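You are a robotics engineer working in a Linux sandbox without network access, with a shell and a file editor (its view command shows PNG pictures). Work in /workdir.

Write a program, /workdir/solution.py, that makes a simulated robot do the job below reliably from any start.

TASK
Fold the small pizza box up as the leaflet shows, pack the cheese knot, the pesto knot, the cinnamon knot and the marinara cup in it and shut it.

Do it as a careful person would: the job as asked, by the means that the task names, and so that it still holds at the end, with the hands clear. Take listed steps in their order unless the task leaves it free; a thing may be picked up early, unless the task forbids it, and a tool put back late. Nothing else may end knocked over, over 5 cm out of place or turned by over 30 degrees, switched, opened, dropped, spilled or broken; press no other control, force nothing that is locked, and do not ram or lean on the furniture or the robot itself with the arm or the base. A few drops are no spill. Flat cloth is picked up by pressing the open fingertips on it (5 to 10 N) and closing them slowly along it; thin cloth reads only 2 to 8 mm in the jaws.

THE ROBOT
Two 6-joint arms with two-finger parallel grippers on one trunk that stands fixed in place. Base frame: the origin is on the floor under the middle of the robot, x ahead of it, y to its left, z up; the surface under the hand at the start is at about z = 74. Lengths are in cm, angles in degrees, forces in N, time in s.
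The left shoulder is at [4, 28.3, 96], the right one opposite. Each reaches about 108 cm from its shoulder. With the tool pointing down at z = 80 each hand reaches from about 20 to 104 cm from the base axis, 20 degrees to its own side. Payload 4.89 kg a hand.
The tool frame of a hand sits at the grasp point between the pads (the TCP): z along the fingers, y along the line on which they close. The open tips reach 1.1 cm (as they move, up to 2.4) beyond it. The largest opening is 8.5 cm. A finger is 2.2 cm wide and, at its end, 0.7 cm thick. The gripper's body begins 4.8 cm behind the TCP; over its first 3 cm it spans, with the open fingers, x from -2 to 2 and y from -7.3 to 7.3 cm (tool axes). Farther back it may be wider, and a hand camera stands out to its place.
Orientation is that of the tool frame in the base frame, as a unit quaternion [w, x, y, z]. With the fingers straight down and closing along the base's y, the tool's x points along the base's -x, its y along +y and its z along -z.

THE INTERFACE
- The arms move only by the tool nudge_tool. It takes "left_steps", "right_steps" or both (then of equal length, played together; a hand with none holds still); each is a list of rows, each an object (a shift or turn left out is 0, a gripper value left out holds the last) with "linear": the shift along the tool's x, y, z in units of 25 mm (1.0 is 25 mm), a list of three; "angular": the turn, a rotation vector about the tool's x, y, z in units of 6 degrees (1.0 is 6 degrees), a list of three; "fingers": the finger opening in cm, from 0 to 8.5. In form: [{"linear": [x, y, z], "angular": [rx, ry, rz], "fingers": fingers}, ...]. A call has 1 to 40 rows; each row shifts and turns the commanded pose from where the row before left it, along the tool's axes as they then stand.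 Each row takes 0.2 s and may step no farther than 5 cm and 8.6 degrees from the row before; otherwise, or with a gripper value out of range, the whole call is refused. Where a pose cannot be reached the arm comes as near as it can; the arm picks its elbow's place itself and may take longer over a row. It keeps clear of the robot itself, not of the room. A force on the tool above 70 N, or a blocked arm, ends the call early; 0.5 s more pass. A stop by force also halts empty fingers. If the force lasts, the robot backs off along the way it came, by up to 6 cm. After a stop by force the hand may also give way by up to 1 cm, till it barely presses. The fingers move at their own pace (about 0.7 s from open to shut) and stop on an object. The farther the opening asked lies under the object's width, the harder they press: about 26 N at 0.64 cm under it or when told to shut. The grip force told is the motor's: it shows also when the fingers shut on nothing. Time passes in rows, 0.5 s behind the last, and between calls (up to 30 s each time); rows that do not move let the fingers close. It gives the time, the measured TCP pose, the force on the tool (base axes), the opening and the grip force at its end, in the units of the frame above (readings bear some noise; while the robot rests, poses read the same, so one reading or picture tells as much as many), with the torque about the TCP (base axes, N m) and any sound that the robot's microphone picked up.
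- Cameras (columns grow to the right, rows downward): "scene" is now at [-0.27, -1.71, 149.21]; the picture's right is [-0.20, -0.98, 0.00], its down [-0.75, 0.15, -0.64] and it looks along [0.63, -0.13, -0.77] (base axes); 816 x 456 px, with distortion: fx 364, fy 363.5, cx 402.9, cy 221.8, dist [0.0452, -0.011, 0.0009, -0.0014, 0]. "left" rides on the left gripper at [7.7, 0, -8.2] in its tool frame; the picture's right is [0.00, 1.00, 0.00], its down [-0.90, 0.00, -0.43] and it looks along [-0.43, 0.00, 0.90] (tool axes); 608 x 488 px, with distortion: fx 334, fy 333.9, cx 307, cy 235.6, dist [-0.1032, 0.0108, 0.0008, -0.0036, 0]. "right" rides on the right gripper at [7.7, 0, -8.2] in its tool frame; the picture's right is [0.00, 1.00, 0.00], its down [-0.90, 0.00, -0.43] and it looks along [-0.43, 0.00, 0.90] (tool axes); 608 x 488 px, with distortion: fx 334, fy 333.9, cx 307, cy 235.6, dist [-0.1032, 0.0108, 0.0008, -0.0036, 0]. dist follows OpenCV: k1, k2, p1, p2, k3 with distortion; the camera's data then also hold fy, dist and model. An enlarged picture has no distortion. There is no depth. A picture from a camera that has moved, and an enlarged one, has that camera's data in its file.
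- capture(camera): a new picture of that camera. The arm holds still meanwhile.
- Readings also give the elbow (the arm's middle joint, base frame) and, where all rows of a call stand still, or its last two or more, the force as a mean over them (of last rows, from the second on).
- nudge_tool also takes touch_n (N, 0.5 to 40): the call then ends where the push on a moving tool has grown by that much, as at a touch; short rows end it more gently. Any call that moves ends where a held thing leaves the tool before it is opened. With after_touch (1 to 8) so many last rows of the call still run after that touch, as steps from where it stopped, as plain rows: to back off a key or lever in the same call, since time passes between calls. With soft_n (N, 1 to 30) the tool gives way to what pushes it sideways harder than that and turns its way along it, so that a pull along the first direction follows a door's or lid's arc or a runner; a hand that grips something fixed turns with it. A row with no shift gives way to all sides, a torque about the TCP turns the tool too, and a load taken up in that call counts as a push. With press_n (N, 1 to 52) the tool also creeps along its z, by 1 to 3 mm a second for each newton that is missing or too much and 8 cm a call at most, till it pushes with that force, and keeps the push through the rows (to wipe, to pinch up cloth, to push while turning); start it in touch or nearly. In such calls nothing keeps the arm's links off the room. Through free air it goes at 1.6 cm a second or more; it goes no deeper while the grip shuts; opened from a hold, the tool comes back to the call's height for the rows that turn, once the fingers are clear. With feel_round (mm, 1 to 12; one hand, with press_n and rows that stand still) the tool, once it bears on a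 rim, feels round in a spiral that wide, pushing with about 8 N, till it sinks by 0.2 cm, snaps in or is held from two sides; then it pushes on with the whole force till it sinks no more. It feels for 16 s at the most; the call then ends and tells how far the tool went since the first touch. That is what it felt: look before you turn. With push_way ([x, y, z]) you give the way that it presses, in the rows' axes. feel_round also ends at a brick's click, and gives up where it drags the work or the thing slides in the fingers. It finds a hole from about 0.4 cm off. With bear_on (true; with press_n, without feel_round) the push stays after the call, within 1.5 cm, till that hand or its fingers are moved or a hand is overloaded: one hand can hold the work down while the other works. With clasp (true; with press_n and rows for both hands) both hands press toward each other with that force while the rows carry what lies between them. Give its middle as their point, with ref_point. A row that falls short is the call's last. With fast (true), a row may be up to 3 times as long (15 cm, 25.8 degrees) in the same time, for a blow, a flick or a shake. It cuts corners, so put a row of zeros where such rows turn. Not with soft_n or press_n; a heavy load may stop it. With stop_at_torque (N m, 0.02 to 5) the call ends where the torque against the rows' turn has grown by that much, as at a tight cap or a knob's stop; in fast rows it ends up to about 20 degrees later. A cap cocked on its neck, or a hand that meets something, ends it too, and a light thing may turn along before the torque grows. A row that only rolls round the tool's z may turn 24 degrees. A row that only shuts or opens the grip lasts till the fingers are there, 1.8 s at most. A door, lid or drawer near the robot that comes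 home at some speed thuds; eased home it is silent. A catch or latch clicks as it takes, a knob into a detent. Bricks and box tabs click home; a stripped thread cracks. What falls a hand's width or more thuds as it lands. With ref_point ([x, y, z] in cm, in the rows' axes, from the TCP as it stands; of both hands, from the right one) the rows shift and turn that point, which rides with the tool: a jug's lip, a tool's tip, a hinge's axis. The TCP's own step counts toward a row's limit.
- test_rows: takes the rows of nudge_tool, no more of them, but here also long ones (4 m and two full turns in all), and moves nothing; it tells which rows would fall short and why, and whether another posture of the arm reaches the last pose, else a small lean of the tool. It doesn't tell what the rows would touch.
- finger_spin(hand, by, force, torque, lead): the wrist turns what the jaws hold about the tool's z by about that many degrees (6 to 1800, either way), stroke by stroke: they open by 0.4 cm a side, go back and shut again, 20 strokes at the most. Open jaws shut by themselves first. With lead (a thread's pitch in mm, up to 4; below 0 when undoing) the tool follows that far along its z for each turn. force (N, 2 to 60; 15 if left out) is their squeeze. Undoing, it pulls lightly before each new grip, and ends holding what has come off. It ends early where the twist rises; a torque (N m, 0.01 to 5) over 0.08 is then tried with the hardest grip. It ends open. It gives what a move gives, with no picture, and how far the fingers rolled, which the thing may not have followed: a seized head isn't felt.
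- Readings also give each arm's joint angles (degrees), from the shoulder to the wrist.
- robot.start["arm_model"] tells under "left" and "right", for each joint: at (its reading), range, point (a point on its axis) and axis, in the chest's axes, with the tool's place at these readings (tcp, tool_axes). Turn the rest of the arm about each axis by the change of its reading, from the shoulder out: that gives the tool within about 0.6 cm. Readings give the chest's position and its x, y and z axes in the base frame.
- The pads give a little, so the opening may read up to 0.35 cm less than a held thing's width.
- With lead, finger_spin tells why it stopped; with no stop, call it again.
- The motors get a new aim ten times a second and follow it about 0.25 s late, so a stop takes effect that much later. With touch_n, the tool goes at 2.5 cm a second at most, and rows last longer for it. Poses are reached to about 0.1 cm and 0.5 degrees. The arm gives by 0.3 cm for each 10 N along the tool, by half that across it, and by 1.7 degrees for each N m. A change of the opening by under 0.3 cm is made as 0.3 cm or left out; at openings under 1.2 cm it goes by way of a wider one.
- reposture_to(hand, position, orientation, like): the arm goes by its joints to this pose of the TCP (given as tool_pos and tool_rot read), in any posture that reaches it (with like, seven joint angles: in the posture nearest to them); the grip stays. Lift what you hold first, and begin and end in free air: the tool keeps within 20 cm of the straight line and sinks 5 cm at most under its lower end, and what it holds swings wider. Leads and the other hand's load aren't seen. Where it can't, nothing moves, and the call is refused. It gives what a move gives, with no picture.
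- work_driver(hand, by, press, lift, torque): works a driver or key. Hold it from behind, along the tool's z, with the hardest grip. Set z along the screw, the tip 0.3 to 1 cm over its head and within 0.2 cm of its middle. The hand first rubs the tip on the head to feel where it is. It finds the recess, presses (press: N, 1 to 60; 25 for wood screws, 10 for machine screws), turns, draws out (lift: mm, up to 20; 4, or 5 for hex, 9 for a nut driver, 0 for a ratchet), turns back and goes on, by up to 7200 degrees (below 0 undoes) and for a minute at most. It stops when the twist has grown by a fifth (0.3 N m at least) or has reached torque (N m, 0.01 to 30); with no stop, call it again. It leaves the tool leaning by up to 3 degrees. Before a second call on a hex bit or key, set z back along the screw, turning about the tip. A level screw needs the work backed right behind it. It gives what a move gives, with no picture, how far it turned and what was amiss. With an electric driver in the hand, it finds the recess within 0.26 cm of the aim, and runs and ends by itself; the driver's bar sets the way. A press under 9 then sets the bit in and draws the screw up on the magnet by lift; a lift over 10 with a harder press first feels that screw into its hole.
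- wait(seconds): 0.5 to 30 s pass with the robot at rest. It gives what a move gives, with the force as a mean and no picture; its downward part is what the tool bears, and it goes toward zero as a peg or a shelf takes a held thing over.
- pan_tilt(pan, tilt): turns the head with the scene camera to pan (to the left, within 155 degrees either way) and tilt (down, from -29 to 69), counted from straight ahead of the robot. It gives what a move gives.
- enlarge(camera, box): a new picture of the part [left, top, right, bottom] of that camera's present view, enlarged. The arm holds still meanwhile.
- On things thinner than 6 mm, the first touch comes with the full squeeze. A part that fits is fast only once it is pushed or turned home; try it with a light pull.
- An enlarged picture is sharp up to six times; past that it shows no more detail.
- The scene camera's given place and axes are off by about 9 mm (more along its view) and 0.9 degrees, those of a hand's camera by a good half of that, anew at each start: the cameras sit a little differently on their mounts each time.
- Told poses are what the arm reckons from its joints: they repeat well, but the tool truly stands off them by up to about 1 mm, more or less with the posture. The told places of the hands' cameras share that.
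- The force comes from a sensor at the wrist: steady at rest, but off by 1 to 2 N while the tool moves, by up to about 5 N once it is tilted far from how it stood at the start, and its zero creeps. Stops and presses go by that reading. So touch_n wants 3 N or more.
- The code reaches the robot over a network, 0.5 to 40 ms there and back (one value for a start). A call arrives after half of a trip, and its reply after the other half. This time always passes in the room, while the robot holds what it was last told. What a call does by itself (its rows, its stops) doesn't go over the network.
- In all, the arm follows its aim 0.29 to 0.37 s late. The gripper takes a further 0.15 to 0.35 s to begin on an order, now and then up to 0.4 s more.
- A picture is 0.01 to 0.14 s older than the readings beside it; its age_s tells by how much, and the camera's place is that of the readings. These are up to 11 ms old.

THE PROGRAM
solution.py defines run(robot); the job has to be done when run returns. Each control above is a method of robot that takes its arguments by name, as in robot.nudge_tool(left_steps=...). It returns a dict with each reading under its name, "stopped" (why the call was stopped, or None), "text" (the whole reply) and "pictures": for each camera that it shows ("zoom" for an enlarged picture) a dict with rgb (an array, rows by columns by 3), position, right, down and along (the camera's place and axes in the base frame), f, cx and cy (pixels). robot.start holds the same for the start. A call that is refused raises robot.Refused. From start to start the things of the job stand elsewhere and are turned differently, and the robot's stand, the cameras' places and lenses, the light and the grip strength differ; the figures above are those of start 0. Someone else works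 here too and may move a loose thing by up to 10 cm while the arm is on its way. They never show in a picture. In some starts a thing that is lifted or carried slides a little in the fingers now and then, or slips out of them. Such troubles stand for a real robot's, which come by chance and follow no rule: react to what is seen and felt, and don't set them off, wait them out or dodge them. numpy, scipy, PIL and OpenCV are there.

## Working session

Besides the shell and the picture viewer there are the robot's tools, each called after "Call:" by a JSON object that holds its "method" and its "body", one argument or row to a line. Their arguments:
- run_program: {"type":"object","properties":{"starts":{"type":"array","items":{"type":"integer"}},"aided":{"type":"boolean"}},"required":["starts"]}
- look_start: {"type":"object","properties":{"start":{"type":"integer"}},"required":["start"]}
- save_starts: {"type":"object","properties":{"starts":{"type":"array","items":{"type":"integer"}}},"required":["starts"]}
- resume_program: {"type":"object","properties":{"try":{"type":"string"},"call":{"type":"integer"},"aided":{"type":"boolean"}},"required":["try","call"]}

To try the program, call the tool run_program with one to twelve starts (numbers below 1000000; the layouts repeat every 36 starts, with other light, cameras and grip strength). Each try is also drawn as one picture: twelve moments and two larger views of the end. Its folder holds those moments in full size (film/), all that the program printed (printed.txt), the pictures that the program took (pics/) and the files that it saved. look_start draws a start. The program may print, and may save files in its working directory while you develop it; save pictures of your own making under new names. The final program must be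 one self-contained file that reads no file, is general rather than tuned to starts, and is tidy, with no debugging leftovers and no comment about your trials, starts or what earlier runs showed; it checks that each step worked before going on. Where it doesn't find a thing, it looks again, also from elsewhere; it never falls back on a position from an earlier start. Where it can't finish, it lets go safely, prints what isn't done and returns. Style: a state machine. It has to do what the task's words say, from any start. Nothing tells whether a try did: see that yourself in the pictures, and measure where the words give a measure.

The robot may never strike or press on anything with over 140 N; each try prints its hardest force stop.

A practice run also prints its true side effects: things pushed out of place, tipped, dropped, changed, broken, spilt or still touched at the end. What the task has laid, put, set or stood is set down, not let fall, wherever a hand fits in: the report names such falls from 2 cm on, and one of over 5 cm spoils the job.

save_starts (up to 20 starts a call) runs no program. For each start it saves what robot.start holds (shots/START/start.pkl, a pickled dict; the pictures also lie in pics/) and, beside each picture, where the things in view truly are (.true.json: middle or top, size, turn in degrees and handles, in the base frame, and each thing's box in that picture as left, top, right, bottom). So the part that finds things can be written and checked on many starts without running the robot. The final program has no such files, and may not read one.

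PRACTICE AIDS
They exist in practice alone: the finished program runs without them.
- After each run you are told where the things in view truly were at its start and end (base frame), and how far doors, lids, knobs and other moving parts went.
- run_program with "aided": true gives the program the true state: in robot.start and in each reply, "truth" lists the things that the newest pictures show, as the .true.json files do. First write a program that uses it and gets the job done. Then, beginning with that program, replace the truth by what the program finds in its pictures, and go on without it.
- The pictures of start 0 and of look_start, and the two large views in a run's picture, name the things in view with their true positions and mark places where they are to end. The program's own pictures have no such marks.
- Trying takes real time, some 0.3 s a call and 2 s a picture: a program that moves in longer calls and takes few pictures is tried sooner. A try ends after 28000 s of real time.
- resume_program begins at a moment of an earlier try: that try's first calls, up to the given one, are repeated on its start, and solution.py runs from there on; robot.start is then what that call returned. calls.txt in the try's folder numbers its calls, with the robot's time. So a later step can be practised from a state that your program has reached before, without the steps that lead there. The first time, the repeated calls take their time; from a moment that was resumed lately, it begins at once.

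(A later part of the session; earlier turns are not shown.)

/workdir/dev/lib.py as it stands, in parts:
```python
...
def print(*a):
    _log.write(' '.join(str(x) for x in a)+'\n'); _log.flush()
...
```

```bash
cat > /workdir/dev/last.sh <<'E'
#!/bin/bash
d=$(ls -d /workdir/runs/* | tail -1); echo $d; cat $d/printed.txt
python3 - $d/log.txt <<'P'
import sys,re
for l in open(sys.argv[1]):
    l=l.rstrip()
    m=re.match(r'\[(\d+)\].*err=\[(.*?)\] ([\d.]+)deg',l)
    if m:
        n=m.group(1)
        e=max(abs(float(x)) for x in m.group(2).split())
        if ' touch ' in l or ' press ' in l or 'release' in l or (e<0.35 and float(m.group(3))<2 and 'STOP' not in l and not re.search(r' g-',l)): continue
    l=re.sub(r'(, )?\b[A-Z]+=-?0\b','',l); l=re.sub(r' +',' ',l).replace(' tilt 0','')
    print((f'[{n}]' if l.startswith(' ##') else '')+l)
P
E
/workdir/dev/last.sh
```

```text
/workdir/runs/013_start13
choose 3.6698307565284214 right hold (-4, -4, 0.3) z [ 0.37 0.21 -0.91] x [ 0.5 -0.87 -0. ] work [(array([ 0., 0., -1.]), array([ 1., -0., 0.]))]
[8] t=20.2 right p=[58.48 -7.72 76.39] err=[-0.38 -0.15 0.05] 1.0deg F=[-11.9 -7.2 2. ] op=0.0 gf=12.3
[8] ## push tip [15.41 -0.04 0.02] F [13.57 3.27 1.8 ] box [73.1, -3.0, 74.1] -162.0 | 
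[9] ## lift tip [13.22 -0.05 4.16] F [ 0.38 -0.12 -0.2 ] box [73.1, -3.0, 74.1] -162.0 | , RS=6
[10] ## off tip [16.95 -0.04 4.19] F [-0.38 -0.19 -0.2 ] box [73.1, -3.0, 74.1] -162.0 | , RS=6
[11] ## over tip [ 7.8 -0.08 3.12] F [ 0.25 -0.19 -0.2 ] box [73.3, -3.0, 74.1] -162.0 | , RS=6
[12] ## back tip [15.97 -0.11 5.17] F [-0.47 -0.16 -0.1 ] box [73.3, -3.0, 74.1] -162.0 | , RS=6
choose -0.20764330287120458 left hold (4, -4, 0.3) z [-0.42 0. -0.91] x [ 0.91 -0. -0.42] work [(array([ 0., 0., -1.]), array([-1., 0., 0.]))]
[23] t=58.9 left p=[87.47 1.89 76.4 ] err=[0.73 0.42 0.06] 1.2deg F=[22.8 5.8 2. ] op=0.0 gf=13.1
[23] ## push tip [-15.32 -0.17 0.03] F [-23.67 2.22 1.1 ] box [73.0, -3.0, 74.1] -162.0 | , RS=6
[24] ## lift tip [-13.08 -0.16 4.29] F [-9.81 0.56 4.9 ] box [73.0, -3.0, 74.1] -162.0 | , LS=56, RS=6
[25] ## off tip [-16.43 -0.05 3.87] F [ 0.25 0.44 -0.6 ] box [73.0, -3.0, 74.1] -162.0 | , LS=25, RS=6
[26] ## over tip [-7.75 -0.13 2.96] F [-5.16 0.62 0.7 ] box [73.0, -3.0, 74.1] -162.0 | , LS=134, RS=6
[27] ## back tip [-15.81 -0.09 4.95] F [ 0.35 -0.22 -0.9 ] box [73.0, -3.0, 74.1] -162.0 | , LS=67, RS=6
[28] t=72.9 rise left p=[87.92 2.04 86.92] err=[-0.15 0.14 -1.45] 0.3deg F=[-0.1 0.5 0. ] op=0.0 gf=17.3
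 ['left hand out of reach, approached as far as the arm can: row 3 (row 3: joint 3 at its end (1 is at the shoulder); short by 1.2 cm and 0.0 degrees)']
choose 4.6 left hold (0, 6, 0.3) z [-0. -0.34 -0.94] x [ 0. 0.94 -0.34] work [(array([ 0., 0., -1.]), array([ 1., -0., 0.])), (array([ 0., 0., -1.]), array([ 1., -0., 0.]))]
[31] t=82.9 travel r0 g3.0 left p=[ 44.94 34.28 106.64] err=[-0.06 0.28 -1.36] 0.4deg F=[0.2 0.6 0.7] op=0.0 gf=17.8
[36] t=95.2 travel r0 g3.0 left p=[55.15 5.35 85.33] err=[-0.22 0.25 -1.24] 0.4deg F=[-0.6 0.5 0.5] op=0.0 gf=17.9
[37] t=97.9 left p=[60.56 7.24 77.25] err=[-0.22 0.16 -1.32] 0.3deg F=[-0.5 0.4 0.2] op=0.0 gf=17.4
[37] ## ear30 tip [ 8.77 -13.61 0.88] F [-0.06 0.13 -0.3 ] box [73.1, -3.0, 74.1] -162.0 | , LS=67, RS=6
[38] t=99.1 left p=[62.75 6.94 77.3 ] err=[-0.23 0.18 -1.27] 0.3deg F=[-0.7 0.5 0. ] op=0.0 gf=18.0
[38] ## ear60 tip [ 6.78 -12.64 0.93] F [ 0.1 -0.03 -0.5 ] box [73.1, -3.0, 74.1] -162.0 | , LS=67, RS=6
[39] t=100.3 left p=[64.6 5.25 77.3 ] err=[-0.16 0.2 -1.27] 0.3deg F=[-0.1 0.9 0.5] op=0.0 gf=18.4
[39] ## ear90 tip [ 5.55 -10.46 0.93] F [-0.6 -0.23 0. ] box [73.1, -3.0, 74.1] -162.0 | , LS=67, RS=6
[40] t=101.6 left p=[65.23 3.74 77.29] err=[-0.17 0.19 -1.28] 0.3deg F=[ 0.2 -0.1 0.4] op=0.0 gf=17.9
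[40] ## ear120 tip [ 5.41 -8.83 0.92] F [-0.58 0.82 -0.1 ] box [73.1, -3.0, 74.1] -162.0 | , LS=67, RS=6
[41] t=102.8 left p=[64.97 1.73 77.33] err=[-0.23 0.13 -1.24] 0.3deg F=[ 0.3 1. -0.1] op=0.0 gf=17.7
[41] ## ear150 tip [ 6.28 -7. 0.96] F [-1.01 -0.2 -0.6 ] box [73.1, -3.0, 74.1] -162.0 | , LS=67, RS=6
[42] t=105.5 left p=[62.02 7.13 77.26] err=[-0.22 0.1 -1.31] 0.3deg F=[0.2 0.1 0.1] op=0.0 gf=17.8
[42] ## back tip [ 7.41 -13.05 0.89] F [-0.64 0.63 -0.4 ] box [73.1, -3.0, 74.1] -162.0 | , LS=67, RS=6
[43] t=106.9 rise left p=[62.07 7.17 87.05] err=[-0.17 0.14 -1.32] 0.4deg F=[ 0.3 -0.1 -0.6] op=0.0 gf=18.1
[43] ## up tip [ 7.35 -13.07 10.68] F [-0.67 0.85 -1.1 ] box [73.1, -3.0, 74.1] -162.0 | , LS=67, RS=6
[44] t=108.8 travel r0 g3.0 left p=[82.36 14.08 85.18] err=[-0.15 0.16 -1.39] 0.5deg F=[0. 0. 0.1] op=0.0 gf=17.3
[45] t=111.4 left p=[76.88 12.38 77.47] err=[-0.08 0.04 -1.1 ] 0.4deg F=[2.5 0. 5.9] op=0.0 gf=17.9
[45] ## ear30 tip [ -8.35 -13.44 1.1 ] F [-2.38 0.77 5.8 ] box [73.1, -3.0, 74.1] -162.0 | , LFE=28, LS=93, RS=6
[46] t=112.7 left p=[75.37 11.2 77.48] err=[ 0. 0.41 -1.09] 0.5deg F=[3.7 9.6 5.9] op=0.0 gf=17.9
[46] ## ear60 tip [ -7.31 -12.86 1.11] F [-6.76 -7.76 5.8 ] box [72.9, -3.4, 74.2] -160.0 | , LFE=50, LS=93, RS=6
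[47] t=113.9 left p=[74.81 8.75 77.49] err=[-0.13 0.4 -1.08] 0.5deg F=[ 0.8 10.3 5.8] op=0.0 gf=17.8
[47] ## ear90 tip [ -6.13 -10.64 1.12] F [-4.44 -9.33 5.7 ] box [72.9, -3.4, 74.1] -159.0 | , LFE=94, LS=92, RS=6
[48] t=115.1 left p=[75.06 6.98 77.46] err=[-0.24 0.21 -1.11] 0.5deg F=[-1.5 6.1 6.4] op=0.0 gf=17.7
[48] ## ear120 tip [-5.73 -8.9 1.09] F [-0.79 -6.23 6.3 ] box [72.9, -3.4, 74.1] -159.0 | , LFE=126, LS=92, RS=6
[49] t=116.5 left p=[76.33 5.4 77.14] err=[-0.27 0.1 -1.43] 0.3deg F=[-0.9 0.9 0.1] op=0.0 gf=18.2
[49] ## ear150 tip [-6.34 -6.98 0.77] F [ 0.52 -1.16 0. ] box [72.9, -3.4, 74.1] -159.0 | , LFE=147, LS=67, RS=6
[50] t=118.3 left p=[75.58 11.57 77.23] err=[-0.23 0.13 -1.34] 0.4deg F=[-0.7 0.4 0.1] op=0.0 gf=17.8
[50] ## back tip [ -7.85 -13. 0.86] F [ 0.51 -0.62 0. ] box [72.9, -3.4, 74.1] -159.0 | , LFE=90, LS=64, RS=6
[51] t=119.8 rise left p=[75.61 11.56 86.98] err=[-0.2 0.12 -1.39] 0.4deg F=[0.3 0.2 0.2] op=0.0 gf=18.4
[51] ## up tip [ -7.88 -12.98 10.61] F [-0.35 -0.08 0.1 ] box [72.9, -3.4, 74.1] -159.0 | , LFE=76, LS=64, RS=6
choose 0.33040176201590155 right hold (0, 0, 0.3) z [ 0. 0.34 -0.94] x [ 1. -0. -0.] work [(array([ 0., 0., -1.]), array([0., 1., 0.])), (array([ 0., 0., -1.]), array([0., 1., 0.]))]
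[55] t=129.0 travel r0 g3.0 left p=[72.42 -2.51 86.49] err=[-0.19 0.13 -1.28] 0.4deg F=[-0.1 1. -0.2] op=0.0 gf=17.9
[56] t=130.4 left p=[72.35 -2.54 76.62] err=[-0.26 0.1 -1.15] 0.4deg F=[-1.6 1.1 5.3] op=0.0 gf=18.4
[60] ## ear30 tip [ 8.51 13.29 2.15] F [0.07 0.19 0.1 ] box [72.9, -3.3, 74.1] -159.0 | , LFE=76, LS=64, RS=6
[61] ## ear60 tip [ 6.71 12.48 2.15] F [ 0.17 0.15 -0.1 ] box [72.9, -3.3, 74.1] -159.0 | , LFE=76, LS=64, RS=6
[62] ## ear90 tip [ 5.48 10.62 2.1 ] F [0.22 0.02 0.2 ] box [72.9, -3.3, 74.1] -159.0 | , LFE=76, LS=64, RS=6
[63] ## ear120 tip [5.27 8.71 2.14] F [-0.32 0.55 -0.2 ] box [72.9, -3.3, 74.1] -159.0 | , LFE=76, LS=64, RS=6
[64] ## ear150 tip [6.2 6.73 2.09] F [0.09 0.5 0.2 ] box [72.9, -3.3, 74.1] -159.0 | , LFE=76, LS=64, RS=6
[65] ## back tip [ 7.26 12.91 2.09] F [-0.28 0.11 -0.4 ] box [72.9, -3.3, 74.1] -159.0 | , LFE=76, LS=64, RS=6
[66] ## up tip [ 7.16 12.94 11.88] F [ 0.1 0.82 -0.2 ] box [72.9, -3.3, 74.1] -159.0 | , LFE=76, LS=64, RS=6
[67] t=151.1 travel r0 g3.0 right p=[ 90.67 -10.35 86.21] err=[-0.13 0.17 -0.36] 0.6deg F=[ 0.1 -0.1 -0.1] op=0.0 gf=17.8
[68] ## ear30 tip [-8.34 13.19 1.98] F [-1.85 0.49 -0.4 ] box [72.9, -3.3, 74.1] -159.0 | , LBE=34, LFE=76, LS=91, RS=6
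[69] ## ear60 tip [-6.51 12.48 1.99] F [-1.21 0.47 0.5 ] box [72.9, -3.3, 74.1] -159.0 | , LBE=60, LFE=76, LS=89, RS=6
[70] ## ear90 tip [-5.29 10.55 2. ] F [-0.79 0.73 0.2 ] box [72.9, -3.3, 74.1] -159.0 | , LBE=91, LFE=76, LS=81, RS=6
[71] ## ear120 tip [-5.05 8.65 1.99] F [-0.5 0.94 0.1 ] box [72.9, -3.3, 74.1] -159.0 | , LBE=116, LFE=76, LS=72, RS=6
[72] ## ear150 tip [-5.99 6.63 1.94] F [ 0.19 -0.07 0.3 ] box [72.9, -3.3, 74.1] -159.0 | , LBE=143, LFE=76, LS=66, RS=6
[73] ## back tip [-7.02 12.84 1.96] F [-0.39 -0.17 -0.2 ] box [72.9, -3.3, 74.1] -159.0 | , LBE=72, LFE=76, LS=66, RS=6
[74] ## up tip [-7.04 12.79 11.78] F [-0.35 -0.08 -0.5 ] box [73.0, -3.3, 74.1] -159.0 | , LBE=72, LFE=76, LS=66, RS=6
```

```bash
cd /workdir/dev; ls -la; cat mk.sh last.sh; cat lib.py kin.py
```

```text
total 72
drwxr-xr-x 2 agent agent 4096 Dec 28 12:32 .
drwxr-xr-x 8 agent agent 4096 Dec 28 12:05 ..
-rw-r--r-- 1 agent agent 1254 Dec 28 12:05 e1.py
-rw-r--r-- 1 agent agent 1194 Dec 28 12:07 e2.py
-rw-r--r-- 1 agent agent 1231 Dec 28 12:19 e3.py
-rw-r--r-- 1 agent agent  467 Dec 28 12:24 e4.py
-rw-r--r-- 1 agent agent 1605 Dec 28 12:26 e5.py
-rw-r--r-- 1 agent agent 1129 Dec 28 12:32 e6.py
-rw-r--r-- 1 agent agent 2930 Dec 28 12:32 kin.py
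-rwxr-xr-x 1 agent agent  610 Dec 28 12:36 last.sh
-rw-r--r-- 1 agent agent 3406 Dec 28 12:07 lib.py
-rw-r--r-- 1 agent agent    0 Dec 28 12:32 log.txt
-rwxr-xr-x 1 agent agent  104 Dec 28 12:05 mk.sh
-rw-r--r-- 1 agent agent 7272 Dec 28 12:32 plan.py
-rw-r--r-- 1 agent agent  981 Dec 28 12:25 rect.py
-rw-r--r-- 1 agent agent  675 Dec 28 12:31 tk.py
-rw-r--r-- 1 agent agent  949 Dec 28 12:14 tv.py
-rw-r--r-- 1 agent agent 1297 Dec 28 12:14 vis.py
#!/bin/bash
cd /workdir/dev; cat "$@" > ../solution.py; python3 -m py_compile ../solution.py && echo ok
#!/bin/bash
d=$(ls -d /workdir/runs/* | tail -1); echo $d; cat $d/printed.txt
python3 - $d/log.txt <<'P'
import sys,re
for l in open(sys.argv[1]):
    l=l.rstrip()
    m=re.match(r'\[(\d+)\].*err=\[(.*?)\] ([\d.]+)deg',l)
    if m:
        n=m.group(1)
        e=max(abs(float(x)) for x in m.group(2).split())
        if ' touch ' in l or ' press ' in l or 'release' in l or (e<0.35 and float(m.group(3))<2 and 'STOP' not in l and not re.search(r' g-',l)): continue
    l=re.sub(r'(, )?\b[A-Z]+=-?0\b','',l); l=re.sub(r' +',' ',l).replace(' tilt 0','')
    print((f'[{n}]' if l.startswith(' ##') else '')+l)
P
import numpy as np, time
from scipy.spatial.transform import Rotation as Rot, Slerp
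np.set_printoptions(precision=2,suppress=True,linewidth=200)
A=np.array
def unit(v):
    v=A(v,float); return v/np.linalg.norm(v)
def rot(axis,deg): return Rot.from_rotvec(unit(axis)*np.radians(deg)).as_matrix()
def q2R(q): return Rot.from_quat([q[1],q[2],q[3],q[0]]).as_matrix()
def R2q(R):
    q=Rot.from_matrix(R).as_quat(); return [q[3],q[0],q[1],q[2]]
def frame(z,y):
    z=unit(z); y=A(y,float); y=unit(y-z*(y@z)); return np.stack([np.cross(y,z),y,z],1)
_log=open('log.txt','w')
def print(*a):
    _log.write(' '.join(str(x) for x in a)+'\n'); _log.flush()
TIP=2.37
class Bot:
    def __init__(s,robot):
        s.r=robot; s.last=robot.start; s.T={}; s.n=0
        s.cmd={h:s.meas(h) for h in('left','right')}
        s.take(robot.start)
    def meas(s,h): return A(s.last[h+'_tool_pos'],float),q2R(s.last[h+'_tool_rot'])
    def force(s,h): return A(s.last[h+'_force'],float)
    def take(s,r):
        if 'left_tool_pos' in r: s.last=r
        for t in r.get('truth') or []: s.T[t['name'].replace('small pizza box ','')]=t
        s.seen=[t['name'].replace('small pizza box ','') for t in r.get('truth') or []]
        return r
    def call(s,name,**k):
        s.n+=1
        return s.take(getattr(s.r,name)(**k))
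    def box(s):
        b=s.T['small pizza box']; 
        return A([b['centre'][0],b['centre'][1],74.0]),rot([0,0,1],b['yaw'])
    def angles(s):
        b=s.T['small pizza box']
        return f"box {b['centre']} {b['yaw']} tilt {b.get('tilt')} | "+', '.join(f"{''.join(w[0] for w in n.split()).upper()}={s.T[n]['now']:.0f}" for n in sorted(s.seen) if 'now' in s.T[n])
    def rows(s,h,way,step=3.0,turn=6.0):
        p,R=s.cmd[h]; out=[]
        for w in way:
            p1,R1=A(w[0],float),w[1]; f=w[2] if len(w)>2 else None
            rv=Rot.from_matrix(R.T@R1).as_rotvec()
            n=max(1,int(np.ceil(max(np.linalg.norm(p1-p)/step,np.degrees(np.linalg.norm(rv))/turn)-1e-6)))
            d=(p1-p)/n
            for i in range(n):
                row={'linear':[float(x) for x in R.T@d/2.5],'angular':[float(x) for x in np.degrees(rv)/n/6]}
                if f is not None: row['fingers']=float(f)
                out.append(row); R=R@Rot.from_rotvec(rv/n).as_matrix()
            p,R=p1,R1
        return out,(p,R)
    def go(s,left=None,right=None,step=3.0,turn=6.0,hold=0,tag='',**k):
        plan={h:s.rows(h,w,step,turn) for h,w in(('left',left),('right',right)) if w}
        n=max(len(v[0]) for v in plan.values())+hold
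        for i in range(0,n,40):
            a={h+'_steps':(v[0]+[{}]*n)[i:min(n,i+40)] for h,v in plan.items()}
            r=s.call('nudge_tool',**a,**k)
            if r['stopped']: break
        for h,v in plan.items():
            s.cmd[h]=v[1]
            p,R=s.meas(h)
            e=p-v[1][0]; ea=np.degrees(Rot.from_matrix(v[1][1].T@R).magnitude())
            print(f"[{s.n}] t={r['clock']} {tag} {h} p={p} err={e} {ea:.1f}deg F={s.force(h)} op={r[h+'_opening']} gf={r[h+'_grasp_force']} {'STOP '+r['stopped'][:70] if r['stopped'] else ''}")
            if r['stopped'] or 'press_n' in k or 'soft_n' in k or 'touch_n' in k: s.cmd[h]=(p,R)
        extra=[l for l in r['text'].split('\n') if not l.startswith(('left_','right_','chest','head pan','clock','left joints','right joints','stopped in'))]
        if extra: print('    ',extra)
        return r

UP=A([0,0,1.])
def dot(a,b): return (a*b).sum(-1)
class Arm:
    """Closed-form kinematics of one arm (elbow up) and its shape as a row of balls."""
    def __init__(s,hand,model,chest):
        P=A(model['point'])+A(chest); s.side=1 if hand=='left' else -1
        d=lambda i,j:float(np.linalg.norm(P[i]-P[j]))
        s.base=P[0]; s.upper=42.5; s.fore=d(3,4); s.off=13.4; s.link=10.0; s.tool=24.2
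        s.lim=A(model['range'])[[0,1,3,4,5,6]]
    def plane(s,q1):
        c,n=np.cos(q1),np.sin(q1)
        return np.stack([c,-s.side*n,0*c],-1),np.stack([-n,-s.side*c,0*c],-1)
    def ik(s,p,R):
        z=R[...,2]; C=p-s.tool*z-s.base
        rho=np.maximum(np.hypot(C[...,0],C[...,1]),s.off+1e-3)
        q1=np.arctan2(-s.side*C[...,1],C[...,0])-np.arcsin(s.off/rho)
        u,v=s.plane(q1)
        e=np.arctan2(dot(z,u),-z[...,2])
        q5=np.arccos(np.clip(dot(z,v),-1,1))
        a=dot(C,u)-s.link*np.cos(e); h=C[...,2]-s.link*np.sin(e); D=np.hypot(a,h)
        q3=np.arccos(np.clip((D*D-s.upper**2-s.fore**2)/(2*s.upper*s.fore),-1,1))
        q2=np.arctan2(a,h)-np.arctan2(s.fore*np.sin(q3),s.upper+s.fore*np.cos(q3))
        w=u*np.cos(e)[...,None]+UP*np.sin(e)[...,None]
        q6=np.arctan2(-s.side*dot(R[...,1],w),-dot(R[...,0],w))
        return np.degrees(np.stack([q1,q2,q3,e+q2+q3,q5,q6],-1)),s.upper+s.fore-D
    def fk(s,q):
        q1,q2,q3,q4,q5,q6=np.moveaxis(np.radians(q),-1,0)
        u,v=s.plane(q1); N=lambda x:x[...,None]
        E=s.base+s.upper*(u*N(np.sin(q2))+UP*N(np.cos(q2)))
        F=E+s.fore*(u*N(np.sin(q2+q3))+UP*N(np.cos(q2+q3)))
        e=q4-q2-q3; w=u*N(np.cos(e))+UP*N(np.sin(e)); dn=u*N(np.sin(e))-UP*N(np.cos(e))
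        z=dn*N(np.sin(q5))+v*N(np.cos(q5))
        C=F+s.off*v+s.link*w
        t=np.cross(z,w)
        x=-w*N(np.cos(q6))+t*N(np.sin(q6))*s.side
        R=np.stack([x,np.cross(z,x),z],-1)
        return C+s.tool*z,R,(E,F,C,v,w)
    def balls(s,q):
        p,R,(E,F,C,v,w)=s.fk(q)
        hand=p[...,None,:]+np.einsum('...ij,kj->...ki',R,HAND[:,:3])
        rest=[C-5*w,C-10*w,C-13*w,F+6.5*v,F,F-2*v]+[F+(E-F)*k/6 for k in range(1,7)]+[E+7*v]+[E+13.8*v+(s.base-E)*k/5 for k in range(6)]
        return np.concatenate([hand,np.stack(rest,-2)],-2)
    def slack(s,p,R):
        q,reach=s.ik(p,R)
        lim=np.minimum(q-s.lim[:,0],s.lim[:,1]-q).min(-1)
        wrist=np.minimum(q[...,4],180-q[...,4])-20
        return q,np.minimum(reach,np.minimum(lim,wrist)/4)
HAND=A([[0,0,1.3,1.1],[0,0,-.6,1.3],[0,1.2,-2.8,1.7],[0,-1.2,-2.8,1.7],[0,3,-5.2,2],[0,-3,-5.2,2],[0,4.3,-7.2,2.1],[0,-4.3,-7.2,2.1],
  [0,0,-8.5,3.8],[0,0,-12,4.3],[8.2,0,-9.2,2.2],[5.5,0,-11,1.5],[-5,0,-11,2.2],[0,0,-16.5,4.2],[0,0,-20.5,4.2],[0,0,-24,4.8],[0,0,-27,4.5]])
RAD=np.concatenate([HAND[:,3],[4.5,4.5,4.5,4.3,4.5,4.5],[4.2,4.2,4.4,4.8,5.5,6.5],[6.5],[6.5,5.5,5.5,5.5,5.5,7]])
def gap(a,b):
    d=np.linalg.norm(a[...,:,None,:]-b[...,None,:,:],axis=-1)-RAD[:,None]-RAD
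    return d.min((-1,-2))
```

```bash
cd /workdir/dev; cat plan.py e6.py; cat vis.py
```

```text
OTHER={'left':'right','right':'left'}
DOWN=A([[-1.,0,0],[0,1,0],[0,0,-1]])
def down(yaw,lean=0,toward=0):
    """tool x along yaw, body leaning by lean toward azimuth `toward`"""
    R=rot(UP,yaw+180)@DOWN
    return rot([-np.sin(np.radians(toward)),np.cos(np.radians(toward)),0],lean)@R
def low(R):
    return 1.1*abs(R[2,0])+0.7*abs(R[2,1])
class Job(Bot):
    def __init__(s,robot):
        super().__init__(robot)
        s.arm={h:Arm(h,MODEL,[0,42*(1 if h=='left' else -1),96]) for h in OTHER}
        s.leaf=None; s.holding=None; s.ceiling=9
    def locate(s): s.o,s.B=s.box()
    def W(s,p): return s.o+A(p,float)@s.B.T
    def q(s,h): return s.arm[h].ik(*s.cmd[h])[0]
    def pose(s,tip,R):
        R=s.B@R; return s.W(tip)-R[:,2]*TIP,R
    def room(s,balls):
        g=(balls[...,4:,2]-RAD[4:]-74-1).min(-1)+2
        if s.leaf is not None:
            c,Rl,half=s.leaf
            d=np.linalg.norm(np.maximum(np.abs((balls-c)@Rl)-half,0),axis=-1)-RAD
            g=np.minimum(g,d.min(-1))
        return g
    def rate(s,h,poses):
        q,m=s.arm[h].slack(A([p[0] for p in poses]),A([p[1] for p in poses]))
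        b=s.arm[h].balls(q)
        return min(m.min(),s.room(b).min()),b
    def choose(s,works,holds,hands=('left','right')):
        """works: list (one per stroke) of variants [(cost,[(tip,R)..])]; holds: [(cost,tip,R)]"""
        best=None
        for h in hands:
            H=[]
            for c,tip,R in holds:
                m,b=s.rate(OTHER[h],[s.pose(tip,R),s.pose(A(tip)+[0,0,10],R)])
                if m>0: H.append((min(m,5)-c,tip,R,b[0],c))
            if not H: continue
            HB=A([x[3] for x in H]); score=A([x[0]+x[4] for x in H]); cost=A([x[4] for x in H]); pick=[]
            for variants in works:
                S=[]
                for c,path in variants:
                    m,b=s.rate(h,[s.pose(*p) for p in path[::max(1,len(path)//4)]+path[-1:]]+[s.pose(A(path[k][0])+[0,0,9],path[k][1]) for k in(0,-1)])
                    S.append(np.minimum(min(m,5),gap(b[:,None],HB).min(0)-1)-c if m>0 else np.full(len(H),m-c))
                S=A(S); pick.append(S.argmax(0)); score=np.minimum(score,S.max(0))
            i=(score-cost).argmax()
            if best is None or score[i]-cost[i]>best[0]: best=(score[i]-cost[i],h,H[i][1:3],[v[p[i]][1] for v,p in zip(works,pick)])
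        print('choose',best[0],best[1],'hold',best[2][0],'z',best[2][1][:,2],'x',best[2][1][:,0],'work',[(p[0][1][:,2],p[0][1][:,0]) for p in best[3]])
        return best[1:]
    def home(s,h):
        k=s.arm[h].side; return A([45,34*k,108.]),DOWN
    def travel(s,h,goal,fingers=None):
        arm=s.arm[h]; q0=s.q(h); q1=arm.ik(*goal)[0]; other=s.arm[OTHER[h]].balls(s.q(OTHER[h]))
        (p0,R0),(p1,R1)=s.cmd[h],goal[:2]
        J=lambda p,R:arm.ik(p,R)[0]
        hm=J(*s.home(h)); routes=[[q0,q1]]
        for dz in(6,12,20):
            routes.append([q0,J(p0+UP*dz,R0),J(p1+UP*dz,R1),q1])
        for k in(.3,.6,1):
            mid=(q0+q1)/2; routes.append([q0,mid+(np.r_[hm[:5],mid[5]]-mid)*k,q1])
            routes.append([q0,q0+(np.r_[hm[:5],q0[5]]-q0)*k,q1+(np.r_[hm[:5],q1[5]]-q1)*k,q1])
        best=None
        for i,r in enumerate(routes):
            Q=np.concatenate([np.linspace(a,b,2+int(np.abs(b-a).max()/2)) for a,b in zip(r,r[1:])])
            b=arm.balls(Q); floor=(b[:,:,2]-RAD).min(-1)
            g=min(gap(b,other).min()-1,s.room(b).min(),floor.min()-min(floor[0],floor[-1],74+s.ceiling)+3.5,3)-0.02*i
            if best is None or g>best[0]: best=(g,Q,i)
        P,R,_=arm.fk(best[1]); way=[]; last=s.cmd[h]
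        for k in range(1,len(P)):
            if k==len(P)-1 or np.linalg.norm(P[k+1]-last[0])>4.5 or Rot.from_matrix(last[1].T@R[k+1]).magnitude()>np.radians(8):
                last=(P[k],R[k]); way.append(last+(fingers,))
        way[-1]=(p1,R1,fingers)
        return s.go(**{h:way},step=4.8,turn=8.4,tag=f'travel r{best[2]} g{best[0]:.1f}')
    def sync(s,h): s.cmd[h]=s.meas(h)
    def rise(s,h,z=12):
        p,R=s.cmd[h]; dz=74+z-(p+R[:,2]*TIP)[2]
        if dz>0.3: s.go(**{h:[(p+UP*dz,R)]},tag='rise')
    def park(s,h):
        if s.holding==h: s.release()
        s.rise(h); s.travel(h,s.home(h))
    def release(s):
        if s.holding:
            h=s.holding; s.holding=None; s.sync(h); p,R=s.cmd[h]
            s.go(**{h:[(p+UP*3,R)]},step=1,tag='release'); s.sync(h); s.rise(h)
    def hold(s,h,tip,R,force):
        s.release(); s.park(OTHER[h]); s.rise(h)
        tip=A(tip,float)+UP*low(R)
        s.travel(h,s.pose(tip+[0,0,11],R),0)
        s.go(**{h:[s.pose(tip+[0,0,1.0],R)]})
        s.go(**{h:[s.pose(tip-[0,0,1.0],R)]},touch_n=4,step=0.3,tag='touch')
        s.go(**{h:[s.cmd[h]]},hold=6,press_n=force,bear_on=True,push_way=list(R.T@-UP),tag='press')
        s.holding=h
    def rep(s,h,tag=''):
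        p,R=s.meas(h); o,B=s.box()
        print('   ##',tag,'tip',B.T@(p+R[:,2]*TIP-o),'F',B.T@(s.force(h)-s.F0),s.angles())
MODEL={'point':[[6,0,0],[0,0,0],[0,0,0],[0,0,0],[39.2,0,0]],'range':[[-170,170],[-95,112],[0,0],[2,164],[-66,273],[-170,170],[-175,175]]}
def holds(points,z=0.3,leans=(25,40,50),azs=range(0,360,30)):
    out=[]
    for p in points:
        for lean in leans:
            for az in azs:
                for k in(0,90,180,270):
                    out.append((0.02*lean+0.2*(k==180),(p[0],p[1],z),down(az+k,lean,az)))
    return out
def flapwork(hinge,out,w,top,yaws=(0,180)):
    """variants of a stroke on a flat panel: hinge point, outward azimuth, width, final angle"""
    e=A([np.cos(np.radians(out)),np.sin(np.radians(out)),0]); h=A([*hinge,0.]); V=[]
    for k in yaws:
        R=down(out+k)
        V.append((0,[(h+e*(w*np.cos(a)+1.1)+UP*w*np.sin(a),R) for a in np.radians([-0,60,top])]))
    return V
def foldflap(s,h,R,hinge,out,w,top,push=0.9,lift=50,name=None):
    e=A([np.cos(np.radians(out)),np.sin(np.radians(out)),0]); h0=A([*hinge,0.]); half=1.1*abs(R[:,0]@e)+0.7*abs(R[:,1]@e)
    at=lambda xi,z:s.pose(h0+e*(xi+half)+UP*z,R)
    s.rise(h); s.travel(h,at(w+1,10),0)
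    s.go(**{h:[at(w+1.0,0.8)]},hold=1); s.F0=s.force(h)
    s.go(**{h:[at(w+0.8,0.02),at(w-push,-0.03)]},step=0.3,hold=1); s.rep(h,'push')
    s.go(**{h:[at(w*np.cos(a)-push,0.2+(w+0.2)*np.sin(a)) for a in np.radians(np.arange(4,lift+1,4))]},step=1); s.rep(h,'lift')
    p,_=s.cmd[h]
    s.go(**{h:[(p+s.B@e*(w*(1-np.cos(np.radians(lift)))+push+1.0),s.cmd[h][1])]},step=1); s.rep(h,'off')
    s.locate()
    way=[at(w+1,0.5)]
    for a in np.radians(np.arange(20,top+1,(top-20)/20)):
        r=w-1.2
        way.append(at(w*np.cos(a)+0.15*np.sin(a),max(0.5,w*np.sin(a)-1.2)) if a<np.pi/2 else at(r*np.cos(a)+0.15*np.sin(a),0.15+r*np.sin(a)-0.15*np.cos(a)))
    s.go(**{h:way},step=1); s.rep(h,'over')
    s.go(**{h:way[:-9:-2]+[at(w+0.5,w)]},step=1.5); s.rep(h,'back')
    s.rise(h)
def earwork(sx,sy,top=150):
    V=[]
    for k in(0,90,180,270):
        R=down(k); path=[]
        for a in np.radians(np.arange(-30,top+1,10)):
            e=A([-sx*np.sin(a),sy*np.cos(a),0]); n=A([sx*np.cos(a),sy*np.sin(a),0])
            half=0.15+1.1*abs(R[:,0]@n)+0.7*abs(R[:,1]@n)
            c=A([sx*9.15,sy*9.35,2.2])
            if a<0: path.append((c+A([sx*(half-a*7),sy*3.8,0]),R))
            else: path.append((c+e*3.8+n*half,R))
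        V.append((0,path))
    return V
def run(robot):
    s=Job(robot); s.locate()
    s.leaf=(A([108,22,87.]),rot(UP,0),A([1,1,1.]))
    s.leaf=None
    for sx in(1,-1):
        s.locate()
        h,hold,(path,)=s.choose([flapwork((9.15*sx,0),90-90*sx,5.1,134)],holds([(-4*sx,y) for y in(-4,0,4)]))
        s.hold(OTHER[h],*hold,35); s.locate()
        foldflap(s,h,path[0][1],(9.15*sx,0),90-90*sx,5.1,134)
    for sy in(-1,1):
        s.locate()
        h,hold,paths=s.choose([earwork(sx,sy) for sx in(1,-1)],holds([(0,-y*sy) for y in(0,3,6)],leans=(20,35)))
        s.hold(OTHER[h],*hold,20); s.locate()
        for path in paths:
            s.rise(h); s.travel(h,s.pose(path[0][0]+UP*8,path[0][1]),0); s.F0=s.force(h)
            s.go(**{h:[s.pose(*p) for p in path[:7]]},step=2);s.rep(h,'ear30')
            for k in range(7,len(path),3):
                s.go(**{h:[s.pose(*p) for p in path[k:k+3]]},step=1);s.rep(h,'ear%d'%(k*10-10))
            s.go(**{h:[s.pose(*p) for p in path[:6:-2]]},step=2);s.rep(h,'back')
            s.rise(h); s.rep(h,'up')
    s.release(); s.park('left'); s.park('right')
    s.call('enlarge',camera='scene',box=[350,150,560,270])
import numpy as np, cv2, pickle, json
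def project(pic,P):
    P=np.asarray(P,float); d=P-np.asarray(pic['position'])
    z=d@np.asarray(pic['along']); z=np.where(z>1e-3,z,1e-3)
    x=d@np.asarray(pic['right'])/z; y=d@np.asarray(pic['down'])/z
    if 'dist' in pic:
        k1,k2,p1,p2,k3=pic['dist']; r2=x*x+y*y; g=1+r2*(k1+r2*(k2+r2*k3))
        bad=r2>2.5
        x,y=x*g+2*p1*x*y+p2*(r2+2*x*x), y*g+p1*(r2+2*y*y)+2*p2*x*y
        x=np.where(bad,1e3,x)
    return np.stack([pic['cx']+pic['f']*x,pic['cy']+pic.get('fy',pic['f'])*y],-1)
def topview(pic,x0,x1,y0,y1,res,z=74):
    xs=np.arange(x1,x0,-res); ys=np.arange(y1,y0,-res)
    X,Y=np.meshgrid(xs,ys,indexing='ij')
    uv=project(pic,np.stack([X,Y,np.full_like(X,z)],-1)).astype(np.float32)
    return cv2.remap(pic['rgb'],uv[...,0],uv[...,1],cv2.INTER_LINEAR)
def truth(s):
    T={}
    for c in ['scene','left','right']:
        for t in json.load(open(f'/workdir/shots/{s}/pics/000_{c}.true.json'))['things']: T[t['name']]=t
    return T
def start(s): return pickle.load(open(f'/workdir/shots/{s}/start.pkl','rb'))
def loadpic(path):
    from PIL import Image
    d=json.load(open(path[:-4]+'.json')); d={k:(np.array(v) if isinstance(v,list) else v) for k,v in d.items()}
    d['rgb']=np.array(Image.open(path).convert('RGB')); return d
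```

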